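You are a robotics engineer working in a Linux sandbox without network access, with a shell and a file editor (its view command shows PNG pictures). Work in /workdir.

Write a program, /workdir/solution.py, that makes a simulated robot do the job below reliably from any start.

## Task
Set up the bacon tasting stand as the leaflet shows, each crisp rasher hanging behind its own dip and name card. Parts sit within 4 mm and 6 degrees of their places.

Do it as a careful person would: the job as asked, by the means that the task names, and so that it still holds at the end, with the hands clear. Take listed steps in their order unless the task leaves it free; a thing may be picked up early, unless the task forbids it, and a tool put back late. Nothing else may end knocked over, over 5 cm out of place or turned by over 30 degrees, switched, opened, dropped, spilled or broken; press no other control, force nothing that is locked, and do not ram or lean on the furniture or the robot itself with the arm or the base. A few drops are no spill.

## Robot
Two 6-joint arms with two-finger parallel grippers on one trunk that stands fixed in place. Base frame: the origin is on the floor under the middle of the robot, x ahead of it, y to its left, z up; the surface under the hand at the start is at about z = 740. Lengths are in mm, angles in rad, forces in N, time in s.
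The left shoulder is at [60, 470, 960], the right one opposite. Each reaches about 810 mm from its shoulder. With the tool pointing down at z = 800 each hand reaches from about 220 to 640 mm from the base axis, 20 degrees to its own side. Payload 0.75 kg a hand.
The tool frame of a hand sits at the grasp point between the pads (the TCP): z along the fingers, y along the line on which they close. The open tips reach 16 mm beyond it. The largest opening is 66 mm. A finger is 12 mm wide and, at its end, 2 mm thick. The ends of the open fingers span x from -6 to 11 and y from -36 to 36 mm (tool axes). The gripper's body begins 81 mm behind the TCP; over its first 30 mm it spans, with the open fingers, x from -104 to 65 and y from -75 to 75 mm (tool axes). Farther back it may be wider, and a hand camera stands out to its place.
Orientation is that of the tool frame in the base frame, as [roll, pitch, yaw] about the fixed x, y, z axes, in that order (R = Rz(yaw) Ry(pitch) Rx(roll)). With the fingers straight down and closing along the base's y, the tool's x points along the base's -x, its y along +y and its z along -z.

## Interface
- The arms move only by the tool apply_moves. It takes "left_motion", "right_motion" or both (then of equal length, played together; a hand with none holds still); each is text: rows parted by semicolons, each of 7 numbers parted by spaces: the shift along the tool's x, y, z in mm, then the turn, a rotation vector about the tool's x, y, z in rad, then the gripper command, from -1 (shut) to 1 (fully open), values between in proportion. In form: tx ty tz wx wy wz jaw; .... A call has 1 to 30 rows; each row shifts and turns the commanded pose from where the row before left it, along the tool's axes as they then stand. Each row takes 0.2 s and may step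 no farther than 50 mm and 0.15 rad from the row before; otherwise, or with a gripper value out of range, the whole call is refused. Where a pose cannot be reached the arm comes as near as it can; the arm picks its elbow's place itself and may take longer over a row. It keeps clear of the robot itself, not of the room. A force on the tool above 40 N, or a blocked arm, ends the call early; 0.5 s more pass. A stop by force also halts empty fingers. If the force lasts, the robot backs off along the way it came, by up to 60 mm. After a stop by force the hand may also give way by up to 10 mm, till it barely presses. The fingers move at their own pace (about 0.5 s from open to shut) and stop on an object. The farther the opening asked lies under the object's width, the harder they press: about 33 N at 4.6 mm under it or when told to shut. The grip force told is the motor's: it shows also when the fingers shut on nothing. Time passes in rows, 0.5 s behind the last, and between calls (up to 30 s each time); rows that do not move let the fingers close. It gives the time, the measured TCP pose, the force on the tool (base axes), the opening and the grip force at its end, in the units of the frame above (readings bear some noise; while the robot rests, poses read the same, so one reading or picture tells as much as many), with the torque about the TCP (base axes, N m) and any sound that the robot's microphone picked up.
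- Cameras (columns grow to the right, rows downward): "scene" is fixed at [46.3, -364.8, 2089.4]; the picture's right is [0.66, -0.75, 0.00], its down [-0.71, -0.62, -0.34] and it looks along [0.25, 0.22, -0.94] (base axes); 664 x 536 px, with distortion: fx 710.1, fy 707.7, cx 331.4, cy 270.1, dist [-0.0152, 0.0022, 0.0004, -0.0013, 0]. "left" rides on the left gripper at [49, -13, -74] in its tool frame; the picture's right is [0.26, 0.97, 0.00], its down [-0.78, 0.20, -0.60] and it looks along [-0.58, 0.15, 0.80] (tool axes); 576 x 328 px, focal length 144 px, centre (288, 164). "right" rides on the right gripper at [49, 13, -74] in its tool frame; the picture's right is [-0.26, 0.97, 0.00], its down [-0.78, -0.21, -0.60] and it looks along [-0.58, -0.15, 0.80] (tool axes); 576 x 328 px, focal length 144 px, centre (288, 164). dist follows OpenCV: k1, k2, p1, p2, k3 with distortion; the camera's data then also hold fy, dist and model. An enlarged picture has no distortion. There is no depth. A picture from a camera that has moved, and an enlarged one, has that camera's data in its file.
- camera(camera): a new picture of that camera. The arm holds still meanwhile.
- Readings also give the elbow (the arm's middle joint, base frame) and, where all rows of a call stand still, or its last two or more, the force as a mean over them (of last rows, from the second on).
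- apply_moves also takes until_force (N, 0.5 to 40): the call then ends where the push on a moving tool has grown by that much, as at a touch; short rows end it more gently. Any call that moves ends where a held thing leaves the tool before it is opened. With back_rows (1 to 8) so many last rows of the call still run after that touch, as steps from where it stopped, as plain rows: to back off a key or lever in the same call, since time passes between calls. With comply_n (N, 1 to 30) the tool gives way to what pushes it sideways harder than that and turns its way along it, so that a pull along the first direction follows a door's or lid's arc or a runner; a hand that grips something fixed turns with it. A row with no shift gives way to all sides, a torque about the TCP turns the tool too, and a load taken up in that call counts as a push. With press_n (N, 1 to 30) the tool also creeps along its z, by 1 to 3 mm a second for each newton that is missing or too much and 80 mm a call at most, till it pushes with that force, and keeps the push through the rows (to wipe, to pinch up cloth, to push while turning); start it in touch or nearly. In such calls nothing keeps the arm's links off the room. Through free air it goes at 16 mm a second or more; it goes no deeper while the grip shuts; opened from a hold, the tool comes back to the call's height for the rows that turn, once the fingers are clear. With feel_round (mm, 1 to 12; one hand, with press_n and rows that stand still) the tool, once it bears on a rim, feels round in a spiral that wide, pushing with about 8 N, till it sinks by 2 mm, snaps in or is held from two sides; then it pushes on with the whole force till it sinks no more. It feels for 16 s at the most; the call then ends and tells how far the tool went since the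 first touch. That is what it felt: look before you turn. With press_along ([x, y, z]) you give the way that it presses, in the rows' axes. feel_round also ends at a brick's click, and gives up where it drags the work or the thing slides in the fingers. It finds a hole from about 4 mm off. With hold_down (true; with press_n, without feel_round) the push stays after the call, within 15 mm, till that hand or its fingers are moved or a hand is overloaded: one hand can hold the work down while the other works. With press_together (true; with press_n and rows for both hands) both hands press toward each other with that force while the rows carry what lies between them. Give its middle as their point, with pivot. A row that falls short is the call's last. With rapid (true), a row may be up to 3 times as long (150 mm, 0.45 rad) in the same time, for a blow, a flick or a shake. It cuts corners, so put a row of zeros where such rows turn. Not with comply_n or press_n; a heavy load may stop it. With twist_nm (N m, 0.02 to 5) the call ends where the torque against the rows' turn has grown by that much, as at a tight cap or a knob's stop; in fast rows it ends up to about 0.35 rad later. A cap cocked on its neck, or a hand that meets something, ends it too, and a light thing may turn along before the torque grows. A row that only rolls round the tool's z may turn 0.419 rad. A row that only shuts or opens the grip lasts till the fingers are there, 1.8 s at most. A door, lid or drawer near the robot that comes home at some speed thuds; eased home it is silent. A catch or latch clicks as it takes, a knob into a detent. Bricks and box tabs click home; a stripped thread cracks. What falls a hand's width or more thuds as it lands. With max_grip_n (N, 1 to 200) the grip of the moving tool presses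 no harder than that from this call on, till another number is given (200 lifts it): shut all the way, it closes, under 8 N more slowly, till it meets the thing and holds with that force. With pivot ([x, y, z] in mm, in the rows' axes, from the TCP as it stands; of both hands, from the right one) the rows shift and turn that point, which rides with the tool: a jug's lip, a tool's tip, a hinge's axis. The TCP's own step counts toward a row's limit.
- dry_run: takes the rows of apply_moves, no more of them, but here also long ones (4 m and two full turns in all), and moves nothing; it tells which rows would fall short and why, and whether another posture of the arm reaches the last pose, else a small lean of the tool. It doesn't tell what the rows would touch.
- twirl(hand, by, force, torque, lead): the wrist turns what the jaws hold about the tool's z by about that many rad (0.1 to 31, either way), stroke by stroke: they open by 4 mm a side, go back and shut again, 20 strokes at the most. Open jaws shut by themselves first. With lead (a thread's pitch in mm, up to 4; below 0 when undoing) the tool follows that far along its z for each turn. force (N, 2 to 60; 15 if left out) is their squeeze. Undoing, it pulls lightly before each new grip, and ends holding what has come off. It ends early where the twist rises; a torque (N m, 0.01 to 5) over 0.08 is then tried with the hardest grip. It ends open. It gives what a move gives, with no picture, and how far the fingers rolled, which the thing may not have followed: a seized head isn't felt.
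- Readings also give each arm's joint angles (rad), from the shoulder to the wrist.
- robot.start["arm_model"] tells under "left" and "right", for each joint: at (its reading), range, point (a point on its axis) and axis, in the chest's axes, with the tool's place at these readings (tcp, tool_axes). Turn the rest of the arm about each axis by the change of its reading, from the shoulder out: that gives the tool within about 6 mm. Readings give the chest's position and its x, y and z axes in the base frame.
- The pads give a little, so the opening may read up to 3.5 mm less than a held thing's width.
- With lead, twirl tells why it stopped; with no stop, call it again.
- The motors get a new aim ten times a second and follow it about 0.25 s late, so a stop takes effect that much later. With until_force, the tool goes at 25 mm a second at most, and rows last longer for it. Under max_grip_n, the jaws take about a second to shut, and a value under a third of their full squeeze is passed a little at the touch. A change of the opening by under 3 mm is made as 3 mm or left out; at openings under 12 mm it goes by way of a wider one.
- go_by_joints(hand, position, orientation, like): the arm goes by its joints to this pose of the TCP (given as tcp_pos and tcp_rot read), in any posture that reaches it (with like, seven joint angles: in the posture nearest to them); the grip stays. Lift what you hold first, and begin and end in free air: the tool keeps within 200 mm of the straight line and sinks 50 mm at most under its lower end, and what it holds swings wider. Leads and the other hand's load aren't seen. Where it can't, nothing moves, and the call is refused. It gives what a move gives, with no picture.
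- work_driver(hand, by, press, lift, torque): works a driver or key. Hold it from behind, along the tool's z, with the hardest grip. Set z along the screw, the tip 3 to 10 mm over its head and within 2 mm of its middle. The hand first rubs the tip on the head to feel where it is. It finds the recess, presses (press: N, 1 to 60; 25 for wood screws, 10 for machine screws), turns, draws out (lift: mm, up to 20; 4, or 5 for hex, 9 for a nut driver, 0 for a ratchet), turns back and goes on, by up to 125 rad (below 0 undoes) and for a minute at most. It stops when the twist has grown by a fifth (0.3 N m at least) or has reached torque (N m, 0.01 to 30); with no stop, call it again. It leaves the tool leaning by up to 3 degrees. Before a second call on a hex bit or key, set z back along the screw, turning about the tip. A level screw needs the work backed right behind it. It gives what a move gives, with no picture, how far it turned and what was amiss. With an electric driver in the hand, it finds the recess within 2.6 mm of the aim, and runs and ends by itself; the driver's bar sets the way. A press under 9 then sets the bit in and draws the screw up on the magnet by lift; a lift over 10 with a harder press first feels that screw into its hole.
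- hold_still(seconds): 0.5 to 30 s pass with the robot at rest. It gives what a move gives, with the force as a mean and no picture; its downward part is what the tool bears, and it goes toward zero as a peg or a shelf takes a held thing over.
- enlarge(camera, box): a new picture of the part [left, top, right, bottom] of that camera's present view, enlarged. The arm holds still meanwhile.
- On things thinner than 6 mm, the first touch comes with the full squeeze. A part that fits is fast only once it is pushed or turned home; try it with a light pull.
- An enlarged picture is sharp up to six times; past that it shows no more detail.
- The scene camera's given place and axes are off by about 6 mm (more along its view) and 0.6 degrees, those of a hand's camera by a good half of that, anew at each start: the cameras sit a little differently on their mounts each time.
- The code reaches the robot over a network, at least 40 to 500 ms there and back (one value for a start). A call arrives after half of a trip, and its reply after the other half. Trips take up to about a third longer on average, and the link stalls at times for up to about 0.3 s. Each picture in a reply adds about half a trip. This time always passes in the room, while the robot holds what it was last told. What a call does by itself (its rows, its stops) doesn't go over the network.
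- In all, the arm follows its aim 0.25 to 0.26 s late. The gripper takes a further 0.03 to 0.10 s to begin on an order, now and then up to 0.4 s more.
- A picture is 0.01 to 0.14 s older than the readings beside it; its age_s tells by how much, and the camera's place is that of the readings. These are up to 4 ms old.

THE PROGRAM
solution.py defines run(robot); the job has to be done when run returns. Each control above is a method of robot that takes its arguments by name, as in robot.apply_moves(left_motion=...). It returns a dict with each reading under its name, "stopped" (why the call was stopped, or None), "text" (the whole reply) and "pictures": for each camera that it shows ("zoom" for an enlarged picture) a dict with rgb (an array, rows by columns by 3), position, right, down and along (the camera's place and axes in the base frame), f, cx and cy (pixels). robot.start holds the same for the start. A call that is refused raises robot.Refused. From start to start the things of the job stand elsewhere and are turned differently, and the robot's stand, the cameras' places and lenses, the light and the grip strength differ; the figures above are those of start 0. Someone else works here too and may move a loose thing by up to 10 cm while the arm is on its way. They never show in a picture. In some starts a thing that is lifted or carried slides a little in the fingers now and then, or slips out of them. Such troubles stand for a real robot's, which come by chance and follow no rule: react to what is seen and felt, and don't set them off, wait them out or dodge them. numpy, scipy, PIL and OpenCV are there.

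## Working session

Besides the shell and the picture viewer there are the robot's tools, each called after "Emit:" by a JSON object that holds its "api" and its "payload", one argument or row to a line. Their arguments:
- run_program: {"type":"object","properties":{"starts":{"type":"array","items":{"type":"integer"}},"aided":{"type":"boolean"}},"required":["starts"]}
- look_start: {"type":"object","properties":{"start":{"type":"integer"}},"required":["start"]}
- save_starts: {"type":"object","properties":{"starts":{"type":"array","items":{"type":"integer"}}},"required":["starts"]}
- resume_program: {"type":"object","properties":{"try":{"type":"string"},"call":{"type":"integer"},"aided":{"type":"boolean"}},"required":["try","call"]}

Start 0 reads:
time_s: 0.0
left_tcp_pos: [420.9, 324.9, 1008.2]
left_tcp_rot: [3.137, -0.019, 3.14]
left_force: [0.7, -0.4, 0.8]
left_ft_torque: [0.0, 0.02, 0.01]
left_finger_gap: 65.9
left_grasp_force: 0.0
left_joint angles: [0.382, 0.124, 0.0, 1.588, 0.002, 1.449, 0.379]
left_elbow: [149.1, 434.0, 1250.0]
right_tcp_pos: [282.6, -56.4, 1051.4]
right_tcp_rot: [-3.123, -0.012, -3.133]
right_force: [-0.1, -0.7, -0.6]
right_ft_torque: [0.03, -0.01, -0.01]
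right_finger_gap: 65.9
right_grasp_force: 0.0
right_joint angles: [1.075, 0.421, 0.0, 1.011, 0.002, 1.733, 1.066]
right_elbow: [143.9, -314.0, 1209.0]
chest position: [0.1, 0.1, 960.1]
chest axes: [[1.0, 0.0004, 0.0], [-0.0004, 1.0, 0.0], [0.0, 0.0, 1.0]]
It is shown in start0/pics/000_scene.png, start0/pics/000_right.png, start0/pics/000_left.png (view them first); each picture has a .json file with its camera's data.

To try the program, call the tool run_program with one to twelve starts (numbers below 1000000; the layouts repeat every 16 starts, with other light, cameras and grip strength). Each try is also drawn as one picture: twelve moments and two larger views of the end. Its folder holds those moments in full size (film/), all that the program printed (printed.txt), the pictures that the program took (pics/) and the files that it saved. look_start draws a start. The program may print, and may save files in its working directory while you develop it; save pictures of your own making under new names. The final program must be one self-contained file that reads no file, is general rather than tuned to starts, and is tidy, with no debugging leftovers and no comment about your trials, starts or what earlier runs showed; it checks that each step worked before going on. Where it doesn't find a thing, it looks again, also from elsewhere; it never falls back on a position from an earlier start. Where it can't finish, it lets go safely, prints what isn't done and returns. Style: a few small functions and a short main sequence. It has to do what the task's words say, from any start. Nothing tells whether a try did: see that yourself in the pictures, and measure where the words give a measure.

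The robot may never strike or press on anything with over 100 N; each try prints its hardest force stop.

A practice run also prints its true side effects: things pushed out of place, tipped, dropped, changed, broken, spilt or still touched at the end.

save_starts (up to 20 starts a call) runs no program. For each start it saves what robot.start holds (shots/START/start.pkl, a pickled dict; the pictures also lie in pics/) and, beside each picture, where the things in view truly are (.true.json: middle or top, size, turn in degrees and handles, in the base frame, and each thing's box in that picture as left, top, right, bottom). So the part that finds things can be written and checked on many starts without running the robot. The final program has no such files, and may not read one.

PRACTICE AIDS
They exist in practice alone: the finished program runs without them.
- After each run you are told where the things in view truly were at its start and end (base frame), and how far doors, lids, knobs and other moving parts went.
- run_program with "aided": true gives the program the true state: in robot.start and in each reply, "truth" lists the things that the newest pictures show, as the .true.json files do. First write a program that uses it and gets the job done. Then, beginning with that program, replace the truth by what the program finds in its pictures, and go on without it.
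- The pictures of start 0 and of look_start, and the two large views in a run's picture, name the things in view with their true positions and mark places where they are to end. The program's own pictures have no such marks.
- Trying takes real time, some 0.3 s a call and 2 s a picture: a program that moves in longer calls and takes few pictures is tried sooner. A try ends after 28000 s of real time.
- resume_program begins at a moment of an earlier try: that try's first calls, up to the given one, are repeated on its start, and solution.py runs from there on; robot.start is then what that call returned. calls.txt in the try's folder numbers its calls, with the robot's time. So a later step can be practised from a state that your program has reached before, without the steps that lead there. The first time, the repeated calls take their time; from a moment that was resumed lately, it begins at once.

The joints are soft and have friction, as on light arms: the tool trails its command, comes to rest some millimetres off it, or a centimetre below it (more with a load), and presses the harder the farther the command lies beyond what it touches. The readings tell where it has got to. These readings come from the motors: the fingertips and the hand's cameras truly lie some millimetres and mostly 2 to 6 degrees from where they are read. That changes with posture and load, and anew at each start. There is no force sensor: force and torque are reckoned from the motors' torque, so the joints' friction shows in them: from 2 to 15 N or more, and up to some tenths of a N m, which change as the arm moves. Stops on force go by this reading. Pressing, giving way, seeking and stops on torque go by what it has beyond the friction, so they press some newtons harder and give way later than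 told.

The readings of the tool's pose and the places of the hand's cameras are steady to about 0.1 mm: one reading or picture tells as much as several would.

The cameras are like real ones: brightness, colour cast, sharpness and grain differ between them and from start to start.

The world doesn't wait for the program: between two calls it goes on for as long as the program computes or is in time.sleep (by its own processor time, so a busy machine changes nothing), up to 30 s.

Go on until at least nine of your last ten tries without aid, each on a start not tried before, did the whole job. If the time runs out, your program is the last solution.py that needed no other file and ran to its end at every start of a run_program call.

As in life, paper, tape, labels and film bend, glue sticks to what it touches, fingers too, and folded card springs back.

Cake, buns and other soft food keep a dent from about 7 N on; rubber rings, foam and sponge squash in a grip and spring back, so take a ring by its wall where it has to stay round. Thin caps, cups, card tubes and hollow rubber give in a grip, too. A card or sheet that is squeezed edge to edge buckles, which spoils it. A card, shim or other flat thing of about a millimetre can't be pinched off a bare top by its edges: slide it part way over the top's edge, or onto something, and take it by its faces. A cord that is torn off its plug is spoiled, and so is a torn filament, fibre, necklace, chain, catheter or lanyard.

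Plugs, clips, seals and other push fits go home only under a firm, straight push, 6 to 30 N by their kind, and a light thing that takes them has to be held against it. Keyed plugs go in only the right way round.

```bash
cd /workdir; ls -laR . | head -50; cat start0/pics/*.json
```

```text
.:
total 16
drwxr-xr-x  4 agent agent 4096 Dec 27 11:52 .
drwxr-xr-x 22 root  root  4096 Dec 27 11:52 ..
drwxr-xr-x  2 agent agent 4096 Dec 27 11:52 pics
drwxr-xr-x  3 agent agent 4096 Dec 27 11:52 start0

./pics:
total 8
drwxr-xr-x 2 agent agent 4096 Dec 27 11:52 .
drwxr-xr-x 4 agent agent 4096 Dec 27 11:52 ..

./start0:
total 12
drwxr-xr-x 3 agent agent 4096 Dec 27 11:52 .
drwxr-xr-x 4 agent agent 4096 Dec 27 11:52 ..
drwxr-xr-x 2 agent agent 4096 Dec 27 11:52 pics

./start0/pics:
total 1072
drwxr-xr-x 2 agent agent   4096 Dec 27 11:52 .
drwxr-xr-x 3 agent agent   4096 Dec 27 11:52 ..
-rw-r--r-- 1 agent agent    195 Jan  1  1970 000_left.json
-rw-r--r-- 1 agent agent 291690 Jan  1  1970 000_left.png
-rw-r--r-- 1 agent agent    196 Jan  1  1970 000_right.json
-rw-r--r-- 1 agent agent 292435 Jan  1  1970 000_right.png
-rw-r--r-- 1 agent agent    275 Jan  1  1970 000_scene.json
-rw-r--r-- 1 agent agent 484918 Jan  1  1970 000_scene.png
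{"position": [374.3, 311.5, 1082.7], "right": [-0.2538, 0.9672, 0.0101], "down": [0.7867, 0.2004, 0.584], "along": [0.5628, 0.1561, -0.8117], "f": 144.4, "cx": 288.0, "cy": 164.0, "age_s": 0.024}{"position": [235.7, -42.4, 1125.9], "right": [0.2463, 0.969, -0.0216], "down": [0.7846, -0.1863, 0.5914], "along": [0.5689, -0.1626, -0.8062], "f": 144.4, "cx": 288.0, "cy": 164.0, "age_s": 0.03}{"position": [46.3, -364.8, 2089.4], "right": [0.6592, -0.7519, 0.0], "down": [-0.7078, -0.6206, -0.3374], "along": [0.2537, 0.2225, -0.9413], "f": 710.1, "cx": 331.4, "cy": 270.1, "fy": 707.7, "dist": [-0.0152, 0.0022, 0.0004, -0.0013, 0], "model": "radial", "age_s": 0.038}
```

View /workdir/start0/pics/000_scene.png

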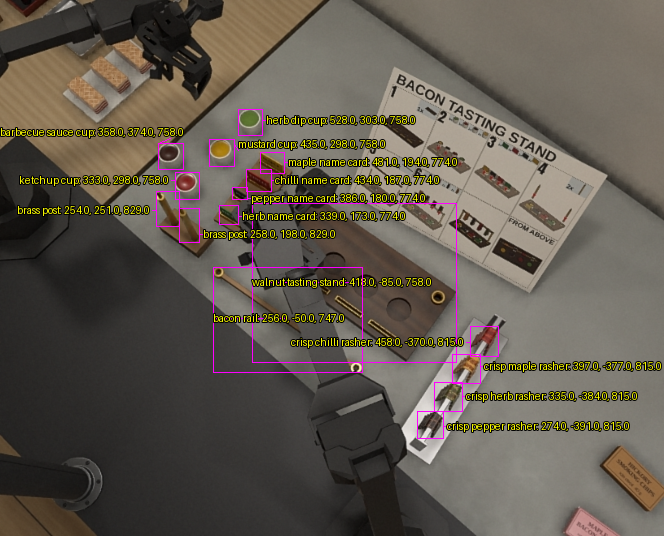

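View /workdir/start0/pics/000_right.png

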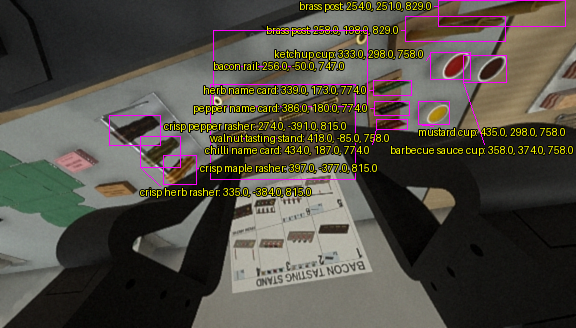

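View /workdir/start0/pics/000_left.png

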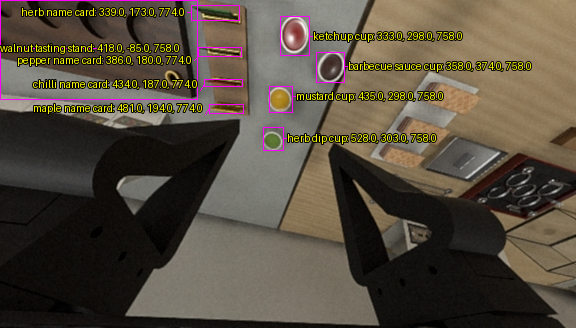

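Emit:
{"api": "save_starts", "payload": {
  "starts": [0,1,2,3,4,5,6,7,8,9,10,11,12,13,14,15]
}}

```text
shots/0: start.pkl, pics/000_scene.true.json, pics/000_right.true.json, pics/000_left.true.json
shots/1: start.pkl, pics/000_scene.true.json, pics/000_right.true.json, pics/000_left.true.json
shots/2: start.pkl, pics/000_scene.true.json, pics/000_right.true.json, pics/000_left.true.json
shots/3: start.pkl, pics/000_scene.true.json, pics/000_right.true.json, pics/000_left.true.json
shots/4: start.pkl, pics/000_scene.true.json, pics/000_right.true.json, pics/000_left.true.json
shots/5: start.pkl, pics/000_scene.true.json, pics/000_right.true.json, pics/000_left.true.json
shots/6: start.pkl, pics/000_scene.true.json, pics/000_right.true.json, pics/000_left.true.json
shots/7: start.pkl, pics/000_scene.true.json, pics/000_right.true.json, pics/000_left.true.json
shots/8: start.pkl, pics/000_scene.true.json, pics/000_right.true.json, pics/000_left.true.json
shots/9: start.pkl, pics/000_scene.true.json, pics/000_right.true.json, pics/000_left.true.json
shots/10: start.pkl, pics/000_scene.true.json, pics/000_right.true.json, pics/000_left.true.json
shots/11: start.pkl, pics/000_scene.true.json, pics/000_right.true.json, pics/000_left.true.json
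shots/12: start.pkl, pics/000_scene.true.json, pics/000_right.true.json, pics/000_left.true.json
shots/13: start.pkl, pics/000_scene.true.json, pics/000_right.true.json, pics/000_left.true.json
shots/14: start.pkl, pics/000_scene.true.json, pics/000_right.true.json, pics/000_left.true.json
shots/15: start.pkl, pics/000_scene.true.json, pics/000_right.true.json, pics/000_left.true.json
```

Emit:
{"api": "look_start", "payload": {
  "start": 1
}}

```text
time_s: 0.0
left_tcp_pos: [358.2, 215.8, 1000.9]
left_tcp_rot: [3.129, -0.016, 3.141]
left_force: [0.7, -0.2, 0.1]
left_ft_torque: [0.04, -0.01, 0.0]
left_finger_gap: 66.0
left_grasp_force: 0.1
left_joint angles: [0.705, 0.138, 0.0, 1.595, 0.002, 1.429, 0.703]
left_elbow: [136.2, 405.2, 1248.9]
right_tcp_pos: [283.2, -47.2, 952.7]
right_tcp_rot: [-3.124, -0.01, -3.135]
right_force: [0.6, 0.7, 1.1]
right_ft_torque: [0.02, -0.01, -0.01]
right_finger_gap: 66.0
right_grasp_force: 0.0
right_joint angles: [1.084, 0.459, 0.0, 1.279, 0.002, 1.424, 1.075]
right_elbow: [146.9, -305.1, 1201.9]
chest position: [-0.1, -0.1, 959.9]
chest axes: [[1.0, 0.0004, 0.0], [-0.0004, 1.0, 0.0], [0.0, 0.0, 1.0]]
pictures: runs/002_start1/pics/000_scene.png, runs/002_start1/pics/000_right.png, runs/002_start1/pics/000_left.png
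```

```bash
cd /workdir; python3 -c "
import pickle,json
d=pickle.load(open('shots/0/start.pkl','rb'))
for k,v in d.items():
    if k=='pictures':
        for c,p in v.items(): print(c,{a:(b.shape if a=='rgb' else b) for a,b in p.items()})
    else: print(k,v)
print(open('shots/0/pics/000_scene.true.json').read())
"; nproc; free -g; python3 -c "import cv2,scipy,numpy,sys;print(cv2.__version__,scipy.__version__,numpy.__version__,sys.version)"; pip list 2>/dev/null
```

```text
stopped None
text time_s: 0.0
left_tcp_pos: [420.9, 324.9, 1008.2]
left_tcp_rot: [3.137, -0.019, 3.14]
left_force: [0.7, -0.4, 0.8]
left_ft_torque: [0.0, 0.02, 0.01]
left_finger_gap: 65.9
left_grasp_force: 0.0
left_joint angles: [0.382, 0.124, 0.0, 1.588, 0.002, 1.449, 0.379]
left_elbow: [149.1, 434.0, 1250.0]
right_tcp_pos: [282.6, -56.4, 1051.4]
right_tcp_rot: [-3.123, -0.012, -3.133]
right_force: [-0.1, -0.7, -0.6]
right_ft_torque: [0.03, -0.01, -0.01]
right_finger_gap: 65.9
right_grasp_force: 0.0
right_joint angles: [1.075, 0.421, 0.0, 1.011, 0.002, 1.733, 1.066]
right_elbow: [143.9, -314.0, 1209.0]
chest position: [0.1, 0.1, 960.1]
chest axes: [[1.0, 0.0004, 0.0], [-0.0004, 1.0, 0.0], [0.0, 0.0, 1.0]]
time_s 0.0
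left_tcp_pos [420.9, 324.9, 1008.2]
left_tcp_rot [3.137, -0.019, 3.14]
left_force [0.7, -0.4, 0.8]
left_ft_torque [0.0, 0.02, 0.01]
left_finger_gap 65.9
left_grasp_force 0.0
left_joint angles [0.382, 0.124, 0.0, 1.588, 0.002, 1.449, 0.379]
left_elbow [149.1, 434.0, 1250.0]
right_tcp_pos [282.6, -56.4, 1051.4]
right_tcp_rot [-3.123, -0.012, -3.133]
right_force [-0.1, -0.7, -0.6]
right_ft_torque [0.03, -0.01, -0.01]
right_finger_gap 65.9
right_grasp_force 0.0
right_joint angles [1.075, 0.421, 0.0, 1.011, 0.002, 1.733, 1.066]
right_elbow [143.9, -314.0, 1209.0]
chest position [0.1, 0.1, 960.1]
chest axes [[1.0, 0.0004, 0.0], [-0.0004, 1.0, 0.0], [0.0, 0.0, 1.0]]
scene {'position': array([  46.3, -364.8, 2089.4]), 'right': array([ 0.6592, -0.7519,  0.    ]), 'down': array([-0.7078, -0.6206, -0.3374]), 'along': array([ 0.2537,  0.2225, -0.9413]), 'f': 710.1, 'cx': 331.4, 'cy': 270.1, 'fy': 707.7, 'dist': array([-0.0152,  0.0022,  0.0004, -0.0013,  0.    ]), 'model': 'radial', 'age_s': 0.038, 'rgb': (536, 664, 3)}
right {'position': array([ 235.7,  -42.4, 1125.9]), 'right': array([ 0.2463,  0.969 , -0.0216]), 'down': array([ 0.7846, -0.1863,  0.5914]), 'along': array([ 0.5689, -0.1626, -0.8062]), 'f': 144.4, 'cx': 288.0, 'cy': 164.0, 'age_s': 0.03, 'rgb': (328, 576, 3)}
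left {'position': array([ 374.3,  311.5, 1082.7]), 'right': array([-0.2538,  0.9672,  0.0101]), 'down': array([0.7867, 0.2004, 0.584 ]), 'along': array([ 0.5628,  0.1561, -0.8117]), 'f': 144.4, 'cx': 288.0, 'cy': 164.0, 'age_s': 0.024, 'rgb': (328, 576, 3)}
arm_model {'left': {'at': [0.38223, 0.12392, 0.0, 1.58912, 0.00157, 1.4488, 0.37821], 'range': [[-3.05433, 3.05433], [-1.81514, 1.22173], [0.0, 0.0], [0.03491, 3.10669], [-3.05433, 3.05433], [-1.8326, 2.19911], [-3.05433, 3.05433]], 'point': [[60.0, 470.0, -48.0], [60.0, 470.0, 0.0], [60.0, 470.0, 0.0], [149.2, 434.1, 290.3], [332.9, 360.3, 262.0], [424.8, 323.4, 247.8], [422.8, 324.0, 143.1]], 'axis': [[0.0, 0.0, -1.0], [0.3729, 0.9279, 0.0], [0.0, 0.0, 0.0], [0.3729, 0.9279, 0.0], [-0.9185, 0.3692, 0.1417], [0.3727, 0.9279, -0.0015], [0.0193, -0.0061, 0.9998]], 'slides': [False, False, False, False, False, False, False], 'tcp': [421.0, 324.6, 48.1], 'tool_axes': [[-0.9998, 0.0029, 0.0185], [0.0031, 1.0, 0.0061], [-0.0185, 0.0061, -0.9998]]}, 'right': {'at': [1.07582, 0.42132, 0.0, 1.01037, 0.00262, 1.73276, 1.06622], 'range': [[-3.05433, 3.05433], [-1.81514, 1.22173], [0.0, 0.0], [0.03491, 3.10669], [-3.05433, 3.05433], [-1.8326, 2.19911], [-3.05433, 3.05433]], 'point': [[60.0, -470.0, -48.1], [60.0, -470.0, 0.0], [60.0, -470.0, 0.0], [144.1, -314.2, 249.4], [238.2, -139.9, 277.1], [285.2, -52.7, 291.0], [283.9, -54.7, 186.3]], 'axis': [[0.0, 0.0, 1.0], [-0.88, 0.475, 0.0], [0.0, 0.0, 0.0], [-0.88, 0.475, 0.0], [0.4704, 0.8715, 0.1386], [-0.8802, 0.4747, 0.0025], [-0.0131, -0.0189, -0.9997]], 'slides': [False, False, False, False, False, False, False], 'tcp': [282.7, -56.5, 91.3], 'tool_axes': [[-0.9999, -0.0091, 0.0124], [-0.0093, 0.9998, -0.0188], [-0.0123, -0.0189, -0.9997]]}}
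{"time_s": 0.0, "things": [{"name": "walnut tasting stand", "centre": [418.0, -85.0, 758.0], "size": [380.0, 170.0, 36.0], "yaw": -86.0, "tilt": 0, "foot_top_z": [740.0, 776.0], "box": [252, 203, 456, 362]}, {"name": "brass post", "centre": [254.0, 251.0, 829.0], "size": [14.0, 14.0, 171.0], "yaw": -85.0, "tilt": 0, "foot_top_z": [744.0, 915.0], "box": [156, 191, 179, 226]}, {"name": "brass post", "centre": [258.0, 198.0, 829.0], "size": [14.0, 14.0, 171.0], "yaw": -85.0, "tilt": 0, "foot_top_z": [744.0, 915.0], "box": [179, 208, 199, 242]}, {"name": "bacon rail", "centre": [256.0, -50.0, 747.0], "size": [358.0, 20.0, 14.0], "yaw": 96.0, "tilt": 0, "foot_top_z": [740.0, 754.0], "box": [213, 267, 362, 372]}, {"name": "crisp maple rasher", "centre": [397.0, -377.0, 815.0], "size": [30.0, 34.0, 88.0], "yaw": 7.0, "tilt": 0, "foot_top_z": [771.0, 859.0], "box": [452, 354, 480, 383]}, {"name": "mustard cup", "centre": [435.0, 298.0, 758.0], "size": [46.0, 46.0, 36.0], "yaw": 74.0, "tilt": 0, "foot_top_z": [740.0, 776.0], "box": [209, 139, 234, 166]}, {"name": "maple name card", "centre": [481.0, 194.0, 774.0], "size": [56.0, 2.0, 44.0], "yaw": -82.0, "tilt": 0, "foot_top_z": [752.0, 796.0], "box": [260, 152, 284, 173]}, {"name": "crisp pepper rasher", "centre": [274.0, -391.0, 815.0], "size": [30.0, 34.0, 88.0], "yaw": 7.0, "tilt": 0, "foot_top_z": [771.0, 859.0], "box": [417, 411, 443, 438]}, {"name": "barbecue sauce cup", "centre": [358.0, 374.0, 758.0], "size": [46.0, 46.0, 36.0], "yaw": -95.0, "tilt": 0, "foot_top_z": [740.0, 776.0], "box": [158, 143, 183, 169]}, {"name": "pepper name card", "centre": [386.0, 180.0, 774.0], "size": [56.0, 2.0, 44.0], "yaw": -82.0, "tilt": 0, "foot_top_z": [752.0, 796.0], "box": [232, 187, 247, 199]}, {"name": "crisp chilli rasher", "centre":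 [458.0, -370.0, 815.0], "size": [30.0, 34.0, 88.0], "yaw": 7.0, "tilt": 0, "foot_top_z": [771.0, 859.0], "box": [470, 326, 498, 356]}, {"name": "ketchup cup", "centre": [333.0, 298.0, 758.0], "size": [46.0, 46.0, 36.0], "yaw": 80.0, "tilt": 0, "foot_top_z": [740.0, 776.0], "box": [175, 172, 199, 199]}, {"name": "chilli name card", "centre": [434.0, 187.0, 774.0], "size": [56.0, 2.0, 44.0], "yaw": -82.0, "tilt": 0, "foot_top_z": [752.0, 796.0], "box": [246, 169, 271, 191]}, {"name": "crisp herb rasher", "centre": [335.0, -384.0, 815.0], "size": [30.0, 34.0, 88.0], "yaw": 7.0, "tilt": 0, "foot_top_z": [771.0, 859.0], "box": [434, 382, 462, 411]}, {"name": "herb dip cup", "centre": [528.0, 303.0, 758.0], "size": [46.0, 46.0, 36.0], "yaw": -90.0, "tilt": 0, "foot_top_z": [740.0, 776.0], "box": [238, 109, 262, 135]}, {"name": "herb name card", "centre": [339.0, 173.0, 774.0], "size": [56.0, 2.0, 44.0], "yaw": -82.0, "tilt": 0, "foot_top_z": [752.0, 796.0], "box": [219, 205, 238, 224]}]}
2
               total        used        free      shared  buff/cache   available
Mem:               3           0           3           0           0           3
Swap:              0           0           0
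4.12.0 1.16.1 2.3.5 3.13.15 (main, Aug  5 2026, 12:25:43) [GCC 15.3.0]
```

View /workdir/runs/002_start1/pics/000_scene.png

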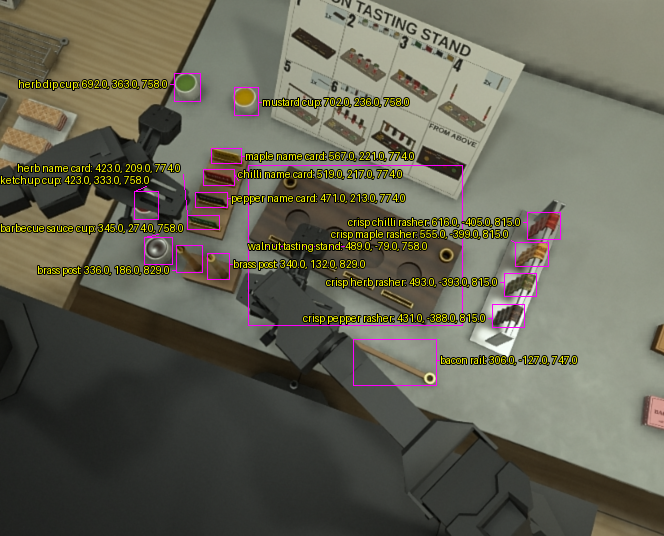

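```bash
cd /workdir; mkdir -p tmp; cat > tmp/mont.py <<'E'
import pickle,json,numpy as np,cv2
ims=[]
for s in range(16):
    d=pickle.load(open(f'shots/{s}/start.pkl','rb'))
    p=d['pictures']['scene']
    im=p['rgb'][:,:,::-1].copy()
    cv2.putText(im,str(s),(10,30),0,1,(0,255,255),2)
    ims.append(cv2.resize(im,(664,536)))
    print(s,p['rgb'].shape,p['position'],p['along'],p['f'],d['left_tcp_pos'],d['right_tcp_pos'])
for k in range(4):
    a=ims[4*k:4*k+4]
    cv2.imwrite(f'tmp/m{k}.png',np.vstack([np.hstack(a[:2]),np.hstack(a[2:])]))
for s in range(16):
    T=json.load(open(f'shots/{s}/pics/000_scene.true.json'))['things']
    print('---',s)
    print('; '.join(f"{t['name'].replace('crisp ','').replace('name ','')} {[int(x) for x in t['centre']]} {int(t['yaw'])}" for t in sorted(T,key=lambda t:t['name'].split()[-1])))
E
python3 tmp/mont.py
```

```text
0 (536, 664, 3) [  46.3 -364.8 2089.4] [ 0.2537  0.2225 -0.9413] 710.1 [420.9, 324.9, 1008.2] [282.6, -56.4, 1051.4]
1 (536, 664, 3) [ 167.3 -148.4 1840.8] [ 0.2251  0.081  -0.971 ] 582.3 [358.2, 215.8, 1000.9] [283.2, -47.2, 952.7]
2 (536, 664, 3) [ 209.1 -260.1 1780.7] [ 0.22    0.2043 -0.9539] 615.1 [364.7, 204.1, 1004.0] [338.0, -99.6, 1008.1]
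3 (536, 664, 3) [ 224.5 -139.8 1774. ] [ 0.184   0.0636 -0.9809] 604.2 [390.3, 243.6, 988.9] [338.8, -94.7, 978.0]
4 (536, 664, 3) [ 193.9 -266.  1815.6] [ 0.1841  0.1601 -0.9698] 582.8 [380.6, 171.6, 985.2] [274.0, -91.3, 1077.1]
5 (536, 664, 3) [ 121.3 -203.5 1834.8] [ 0.2276  0.1144 -0.967 ] 584.0 [327.8, 260.5, 1083.7] [338.7, -96.9, 1004.0]
6 (536, 664, 3) [ 112.1 -255.1 1812.5] [ 0.2365  0.0413 -0.9708] 590.4 [335.6, 111.5, 1006.5] [366.3, -261.9, 1068.3]
7 (536, 664, 3) [ 228.7 -363.7 1751.1] [ 0.2366  0.3131 -0.9198] 600.4 [447.7, 327.8, 1024.5] [337.9, -98.3, 1024.0]
8 (536, 664, 3) [ 158.4 -313.2 1808.2] [ 0.27    0.1896 -0.944 ] 587.6 [335.3, 111.8, 1018.3] [331.9, -118.4, 989.8]
9 (536, 664, 3) [  87.9 -286.1 1772.4] [ 0.3488  0.2171 -0.9117] 577.0 [353.0, 224.8, 1055.0] [337.5, -101.0, 953.0]
10 (536, 664, 3) [ 265.3  -79.1 1837. ] [ 0.1629 -0.0046 -0.9866] 534.6 [356.8, 217.6, 1041.1] [328.0, -128.1, 1002.1]
11 (536, 664, 3) [ 172.9 -284.  1790.1] [ 0.1982  0.1635 -0.9664] 574.3 [336.8, 106.1, 1009.8] [313.6, -164.1, 1035.2]
12 (536, 664, 3) [ 223.4 -222.6 1802.3] [ 0.1445  0.0238 -0.9892] 529.7 [284.3, 53.0, 1070.5] [390.2, -298.9, 1068.3]
13 (536, 664, 3) [ 149.3 -815.8 1507.6] [ 0.3727  0.6658 -0.6464] 677.2 [387.8, 217.9, 1022.8] [275.7, -85.1, 1072.8]
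14 (536, 664, 3) [ 191.5 -254.1 1858.7] [ 0.2286  0.0715 -0.9709] 586.1 [331.4, 123.5, 1011.4] [367.3, -198.0, 988.7]
15 (536, 664, 3) [  93.9 -191.  1811.1] [ 0.2612 -0.0062 -0.9653] 632.6 [346.9, 64.5, 983.8] [422.9, -260.1, 997.2]
--- 0
maple card [481, 194, 774] -82; pepper card [386, 180, 774] -82; chilli card [434, 187, 774] -82; herb card [339, 173, 774] -82; mustard cup [435, 298, 758] 74; barbecue sauce cup [358, 374, 758] -95; ketchup cup [333, 298, 758] 80; herb dip cup [528, 303, 758] -90; brass post [254, 251, 829] -85; brass post [258, 198, 829] -85; bacon rail [256, -50, 747] 96; maple rasher [397, -377, 815] 7; pepper rasher [274, -391, 815] 7; chilli rasher [458, -370, 815] 7; herb rasher [335, -384, 815] 7; walnut tasting stand [418, -85, 758] -86
--- 1
maple card [567, 221, 774] -85; pepper card [471, 213, 774] -85; chilli card [519, 217, 774] -85; herb card [423, 209, 774] -85; mustard cup [702, 236, 758] 108; barbecue sauce cup [345, 274, 758] 21; ketchup cup [423, 333, 758] 53; herb dip cup [692, 363, 758] -118; brass post [336, 186, 829] -86; brass post [340, 132, 829] -86; bacon rail [306, -127, 747] 84; maple rasher [555, -399, 815] -5; pepper rasher [431, -388, 815] -5; chilli rasher [616, -405, 815] -5; herb rasher [493, -393, 815] -5; walnut tasting stand [489, -79, 758] -97
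--- 2
maple card [527, 207, 774] -89; pepper card [431, 205, 774] -89; chilli card [479, 206, 774] -89; herb card [383, 204, 774] -89; mustard cup [437, 320, 758] 67; barbecue sauce cup [644, 202, 758] 49; ketchup cup [623, 286, 758] -106; herb dip cup [649, 119, 758] 53; brass post [307, 260, 829] -108; brass post [290, 208, 829] -108; bacon rail [313, -75, 747] -87; maple rasher [519, -422, 815] 10; pepper rasher [397, -444, 815] 10; chilli rasher [580, -411, 815] 10; herb rasher [458, -433, 815] 10; walnut tasting stand [449, -76, 758] -85
--- 3
maple card [509, 134, 774] -92; pepper card [413, 138, 774] -92; chilli card [461, 136, 774] -92; herb card [365, 140, 774] -92; mustard cup [716, 153, 758] 60; barbecue sauce cup [622, 203, 758] 35; ketchup cup [320, 304, 758] 126; herb dip cup [471, 276, 758] -103; brass post [286, 224, 829] -115; brass post [263, 175, 829] -115; bacon rail [576, -76, 747] -86; maple rasher [521, -411, 815] -1; pepper rasher [397, -409, 815] -1; chilli rasher [583, -412, 815] -1; herb rasher [459, -410, 815] -1; walnut tasting stand [377, -136, 758] -96
--- 4
maple card [525, 111, 774] -101; pepper card [431, 130, 774] -101; chilli card [478, 120, 774] -101; herb card [384, 139, 774] -101; mustard cup [432, 279, 758] 168; barbecue sauce cup [567, 295, 758] -75; ketchup cup [237, 286, 758] -30; herb dip cup [566, -77, 758] -38; brass post [277, 169, 829] -83; brass post [284, 116, 829] -83; bacon rail [254, -151, 747] -101; maple rasher [406, -462, 815] -4; pepper rasher [283, -453, 815] -4; chilli rasher [468, -466, 815] -4; herb rasher [345, -457, 815] -4; walnut tasting stand [422, -148, 758] -90
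--- 5
maple card [488, 200, 774] -85; pepper card [392, 191, 774] -85; chilli card [440, 196, 774] -85; herb card [344, 186, 774] -85; mustard cup [456, 317, 758] 114; barbecue sauce cup [659, 304, 758] -157; ketchup cup [340, 294, 758] -67; herb dip cup [581, 260, 758] 108; brass post [271, 188, 829] -108; brass post [254, 136, 829] -108; bacon rail [257, -144, 747] -88; maple rasher [436, -437, 815] -9; pepper rasher [313, -417, 815] -9; chilli rasher [497, -447, 815] -9; herb rasher [375, -427, 815] -9; walnut tasting stand [465, -71, 758] -86
--- 6
maple card [555, 65, 774] -107; pepper card [463, 94, 774] -107; chilli card [509, 80, 774] -107; herb card [418, 109, 774] -107; mustard cup [322, 95, 758] 161; barbecue sauce cup [460, 199, 758] 31; ketchup cup [248, 202, 758] -89; herb dip cup [655, 142, 758] -66; brass post [244, 60, 829] -90; brass post [243, 6, 829] -90; bacon rail [287, -266, 747] -92; maple rasher [472, -575, 815] 19; pepper rasher [355, -615, 815] 19; chilli rasher [531, -555, 815] 19; herb rasher [414, -595, 815] 19; walnut tasting stand [448, -246, 758] -103
--- 7
maple card [562, 217, 774] -85; pepper card [467, 209, 774] -85; chilli card [515, 213, 774] -85; herb card [419, 205, 774] -85; mustard cup [304, 321, 758] -120; barbecue sauce cup [645, 209, 758] -3; ketchup cup [530, 313, 758] 62; herb dip cup [645, 119, 758] -68; brass post [304, 197, 829] -65; brass post [326, 147, 829] -65; bacon rail [320, -157, 747] -82; maple rasher [590, -415, 815] 15; pepper rasher [470, -446, 815] 15; chilli rasher [650, -399, 815] 15; herb rasher [530, -431, 815] 15; walnut tasting stand [467, -104, 758] -90
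--- 8
maple card [543, 125, 774] -93; pepper card [447, 130, 774] -93; chilli card [495, 128, 774] -93; herb card [400, 132, 774] -93; mustard cup [482, 290, 758] 129; barbecue sauce cup [654, 101, 758] 157; ketchup cup [336, 262, 758] 88; herb dip cup [722, 253, 758] 95; brass post [308, 160, 829] -86; brass post [311, 106, 829] -86; bacon rail [309, -210, 747] -78; maple rasher [545, -489, 815] -5; pepper rasher [422, -478, 815] -5; chilli rasher [607, -495, 815] -5; herb rasher [484, -484, 815] -5; walnut tasting stand [523, -165, 758] 105
--- 9
maple card [650, 200, 774] -89; pepper card [554, 199, 774] -89; chilli card [602, 200, 774] -89; herb card [506, 199, 774] -89; mustard cup [605, 22, 758] 91; barbecue sauce cup [543, 357, 758] 107; ketchup cup [435, 265, 758] -77; herb dip cup [382, 345, 758] -122; brass post [300, 206, 829] -71; brass post [317, 155, 829] -71; bacon rail [289, -90, 747] -97; maple rasher [472, -422, 815] 21; pepper rasher [357, -467, 815] 21; chilli rasher [530, -399, 815] 21; herb rasher [415, -444, 815] 21; walnut tasting stand [448, -116, 758] -93
--- 10
maple card [599, 178, 774] -92; pepper card [503, 182, 774] -92; chilli card [551, 180, 774] -92; herb card [455, 184, 774] -92; mustard cup [452, 319, 758] -40; barbecue sauce cup [656, -136, 758] -6; ketchup cup [561, 288, 758] 43; herb dip cup [663, 250, 758] -15; brass post [362, 243, 829] -83; brass post [368, 189, 829] -83; bacon rail [336, -130, 747] -88; maple rasher [611, -419, 815] -8; pepper rasher [488, -401, 815] -8; chilli rasher [672, -428, 815] -8; herb rasher [549, -410, 815] -8; walnut tasting stand [488, -69, 758] -88
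--- 11
maple card [437, 117, 774] -85; pepper card [342, 110, 774] -85; chilli card [389, 114, 774] -85; herb card [294, 106, 774] -85; mustard cup [648, 195, 758] 26; barbecue sauce cup [488, 204, 758] -96; ketchup cup [250, 214, 758] 115; herb dip cup [338, 248, 758] 57; brass post [216, 134, 829] -91; brass post [214, 80, 829] -91; bacon rail [536, -164, 747] -90; maple rasher [434, -486, 815] 27; pepper rasher [324, -542, 815] 27; chilli rasher [489, -457, 815] 27; herb rasher [379, -514, 815] 27; walnut tasting stand [399, -165, 758] -94
--- 12
maple card [505, 38, 774] -89; pepper card [409, 36, 774] -89; chilli card [457, 37, 774] -89; herb card [361, 35, 774] -89; mustard cup [588, 71, 758] 111; barbecue sauce cup [404, 206, 758] 50; ketchup cup [239, 157, 758] 84; herb dip cup [346, 120, 758] 104; brass post [258, -10, 829] -108; brass post [241, -61, 829] -108; bacon rail [272, -321, 747] 75; maple rasher [385, -578, 815] -7; pepper rasher [262, -563, 815] -7; chilli rasher [447, -586, 815] -7; herb rasher [324, -571, 815] -7; walnut tasting stand [441, -215, 758] -93
--- 13
maple card [553, 197, 774] -87; pepper card [457, 193, 774] -87; chilli card [505, 195, 774] -87; herb card [409, 191, 774] -87; mustard cup [566, 302, 758] 168; barbecue sauce cup [694, 273, 758] -160; ketchup cup [452, 318, 758] 80; herb dip cup [689, 137, 758] -36; brass post [314, 175, 829] -77; brass post [326, 123, 829] -77; bacon rail [320, -185, 747] -90; maple rasher [569, -494, 815] -24; pepper rasher [456, -444, 815] -24; chilli rasher [626, -519, 815] -24; herb rasher [513, -469, 815] -24; walnut tasting stand [446, -115, 758] -88
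--- 14
maple card [531, 89, 774] -92; pepper card [436, 92, 774] -92; chilli card [484, 91, 774] -92; herb card [388, 94, 774] -92; mustard cup [590, -6, 758] -133; barbecue sauce cup [679, 142, 758] -128; ketchup cup [707, 230, 758] 122; herb dip cup [547, 230, 758] -152; brass post [321, 147, 829] -99; brass post [313, 94, 829] -99; bacon rail [310, -147, 747] -93; maple rasher [574, -524, 815] -20; pepper rasher [457, -482, 815] -20; chilli rasher [632, -545, 815] -20; herb rasher [515, -503, 815] -20; walnut tasting stand [441, -166, 758] -88
--- 15
maple card [488, 32, 774] -88; pepper card [392, 29, 774] -88; chilli card [440, 31, 774] -88; herb card [344, 28, 774] -88; mustard cup [502, 134, 758] 28; barbecue sauce cup [416, 139, 758] -64; ketchup cup [338, 176, 758] -165; herb dip cup [615, 121, 758] 148; brass post [248, 75, 829] -79; brass post [259, 22, 829] -79; bacon rail [298, -239, 747] 84; maple rasher [521, -575, 815] -6; pepper rasher [398, -562, 815] -6; chilli rasher [583, -582, 815] -6; herb rasher [460, -568, 815] -6; walnut tasting stand [465, -246, 758] -79
```

View /workdir/tmp/m0.png

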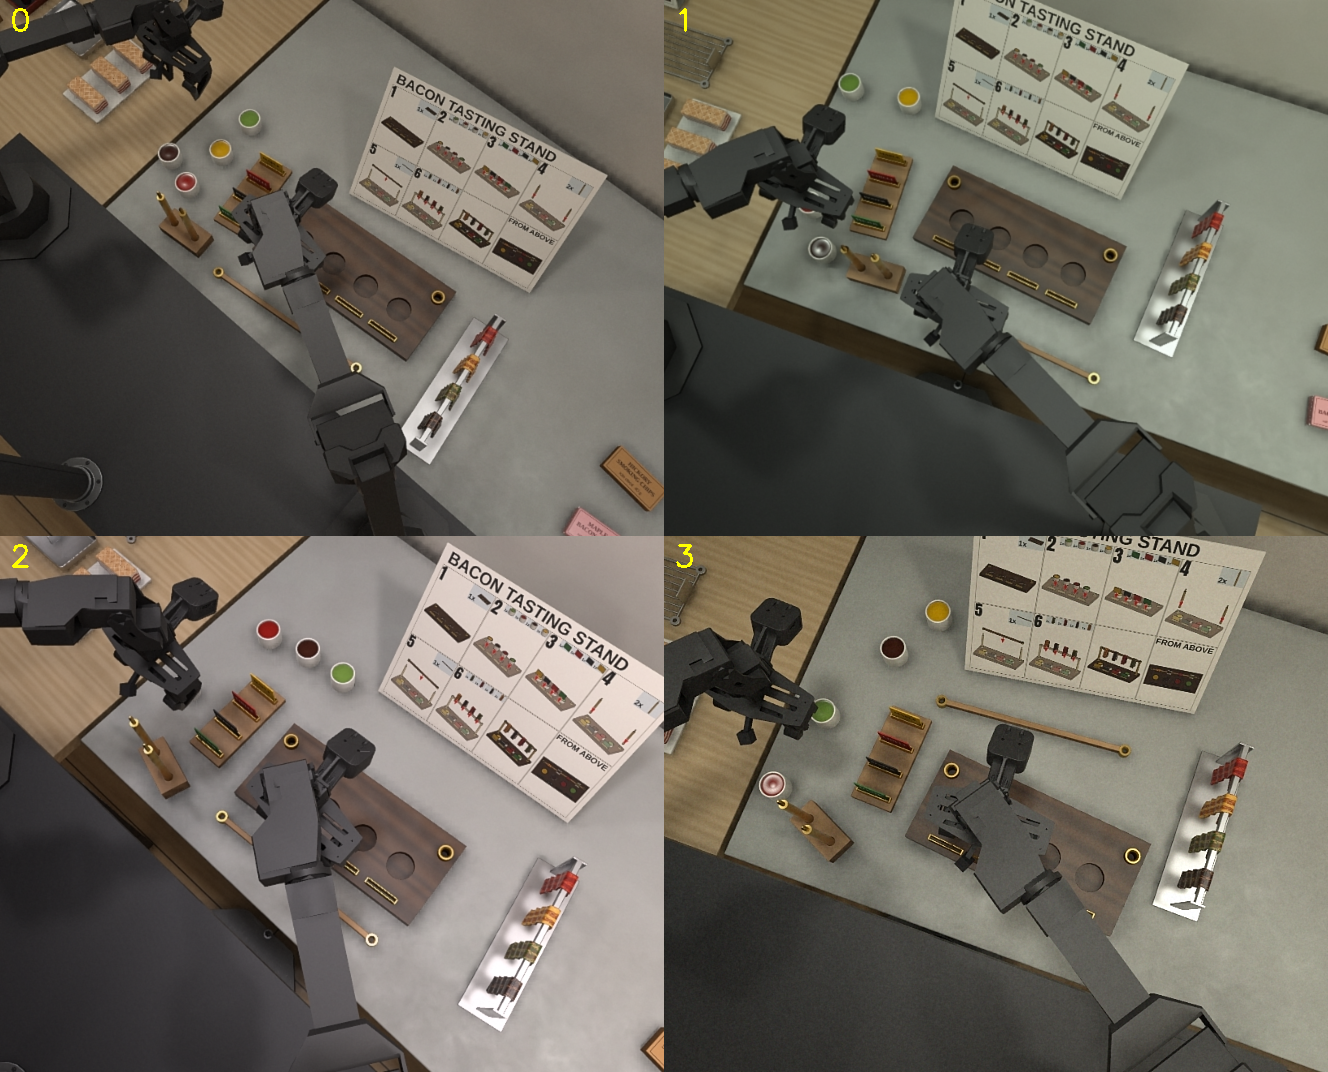

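View /workdir/tmp/m1.png

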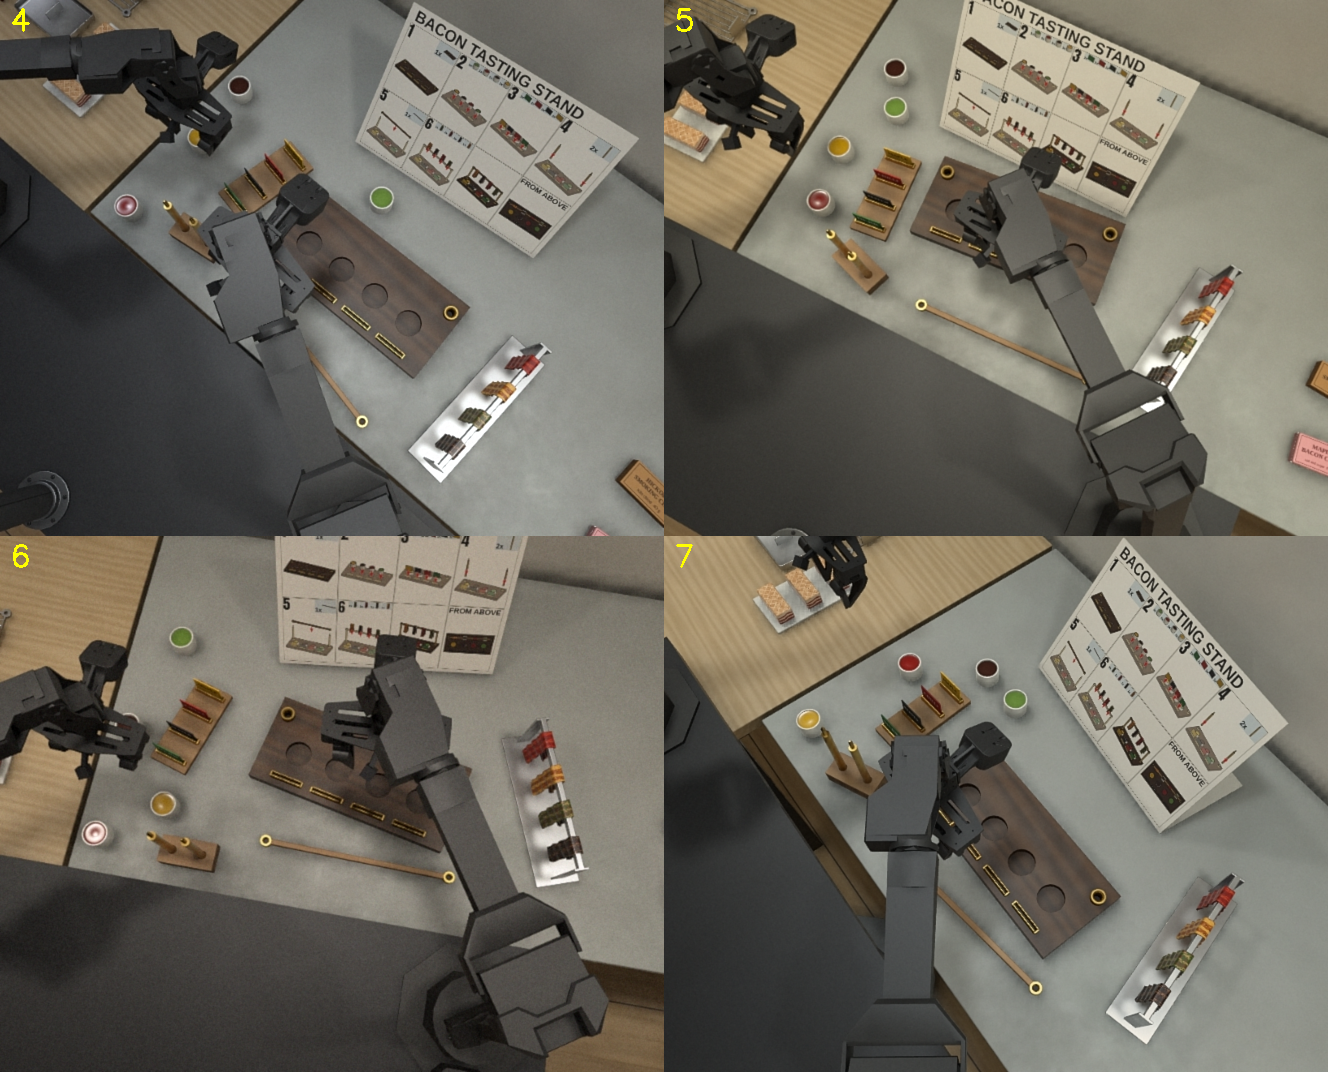

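View /workdir/tmp/m2.png

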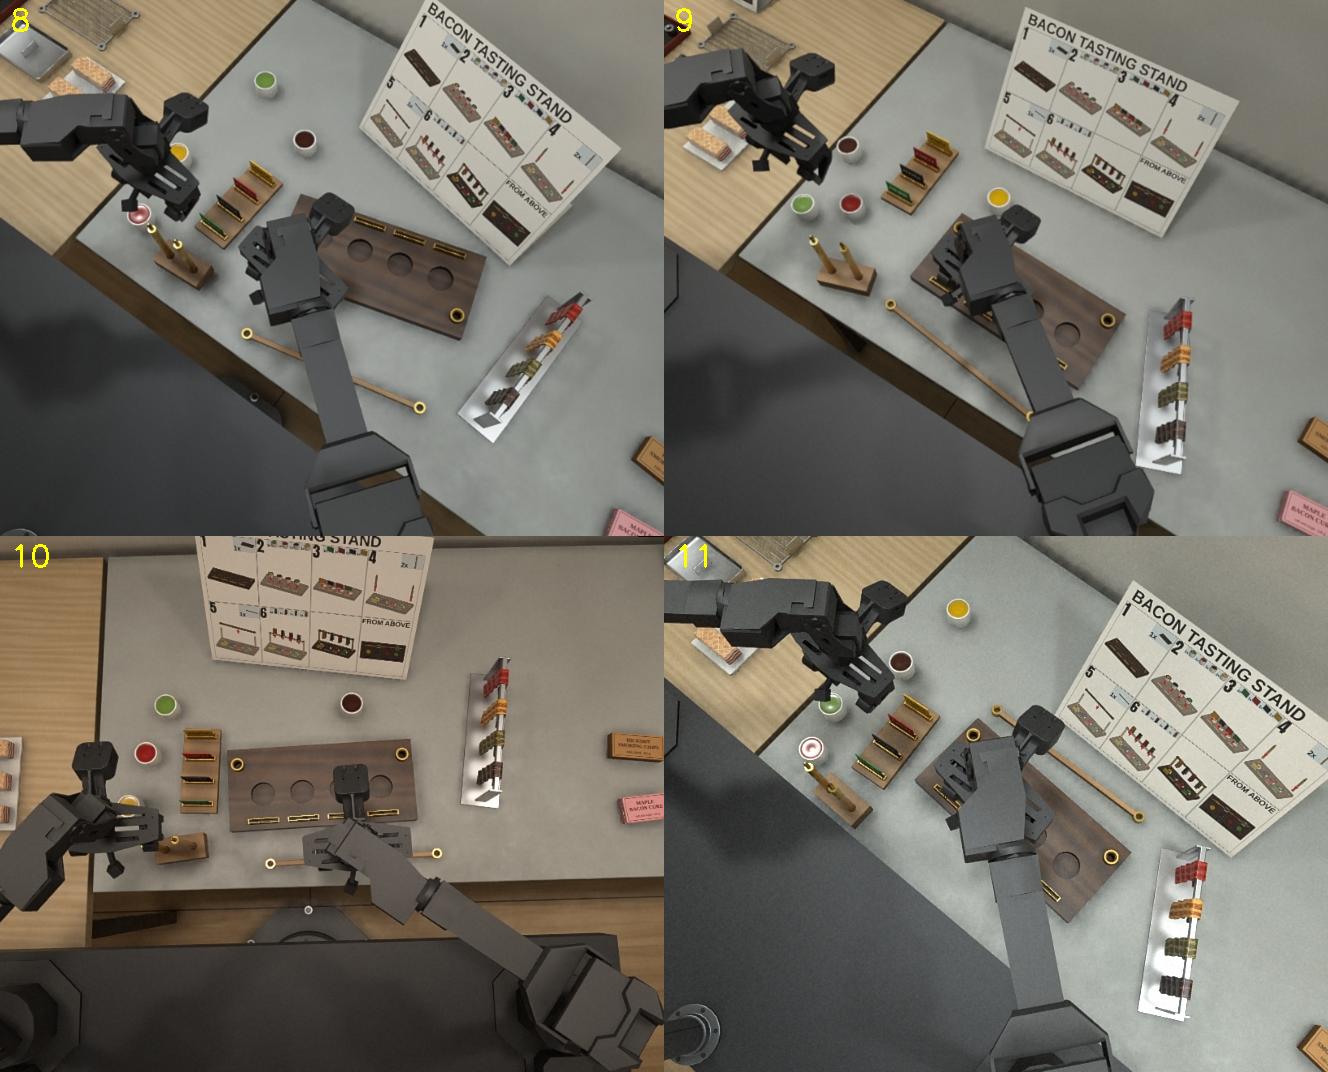

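View /workdir/tmp/m3.png

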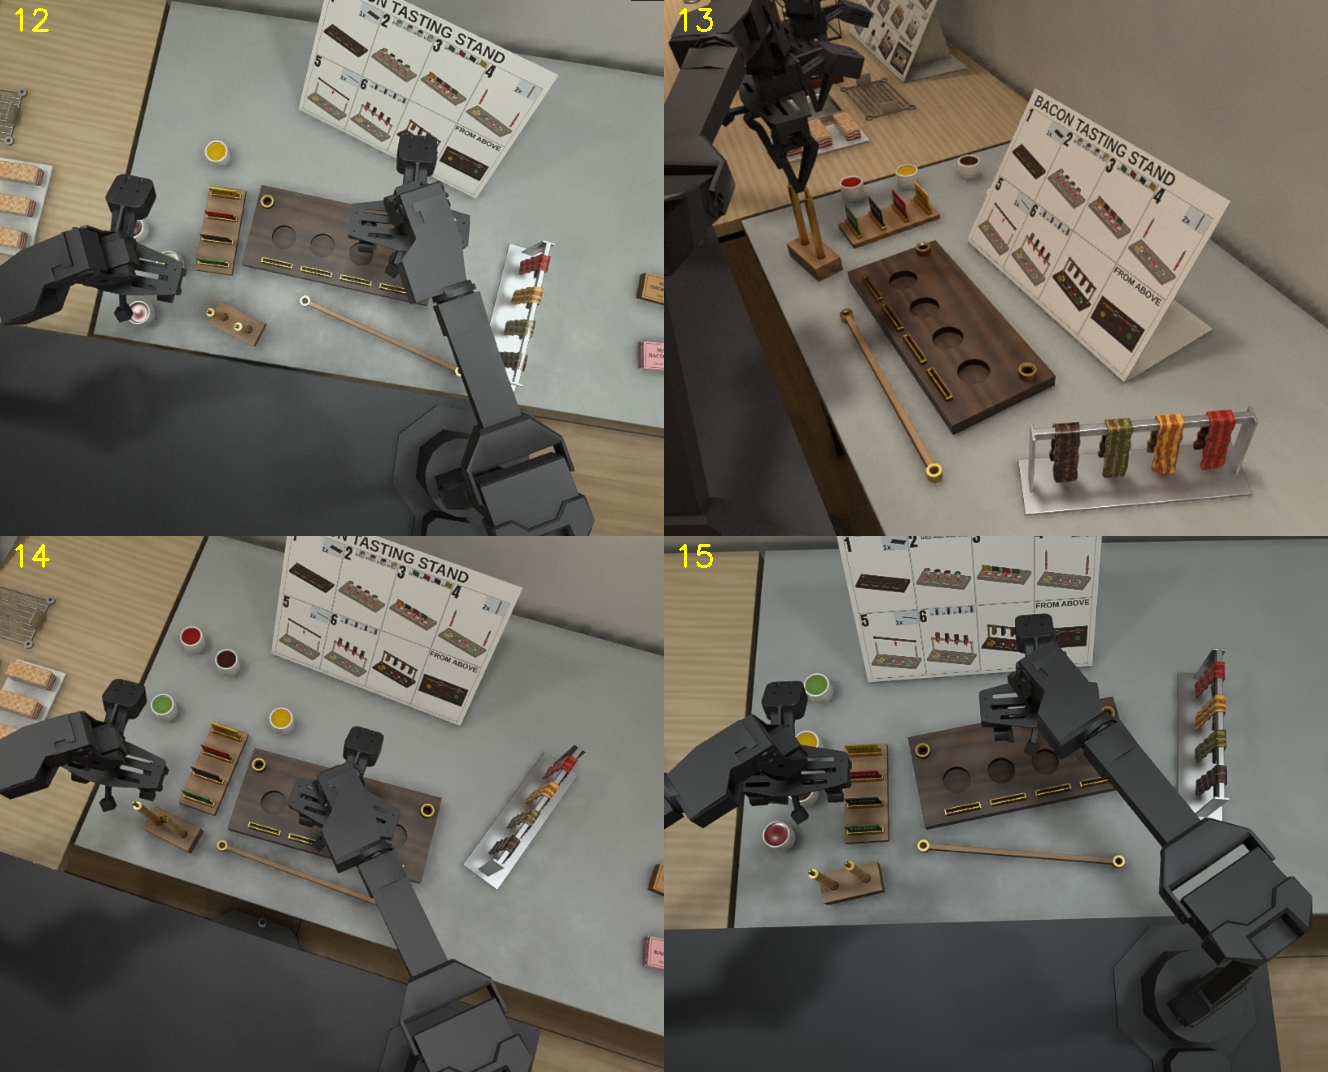

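```bash
cd /workdir; cat > solution.py <<'E'
import numpy as np, cv2
def run(robot):
    r=robot.enlarge(camera='scene',box=[340,50,620,300])
    print(r['text']); print({k:(v.shape if k=='rgb' else v) for k,v in r['pictures']['zoom'].items()})
    for b in ([370,80,490,190],[460,120,580,240],[345,140,465,250],[440,190,560,300]):
        r=robot.enlarge(camera='scene',box=b)
    r=robot.apply_moves(right_motion=';'.join(['0 -40 0 0 0 0 1']*12))
    print(r['text']); print(r.keys(), r['pictures'].keys())
    for b in ([240,180,470,380],[140,170,240,270],[200,140,300,240],[400,300,520,470],[200,250,380,390]):
        r=robot.enlarge(camera='scene',box=b)
        print(r['text'])
E
```

```text
(no output)
```

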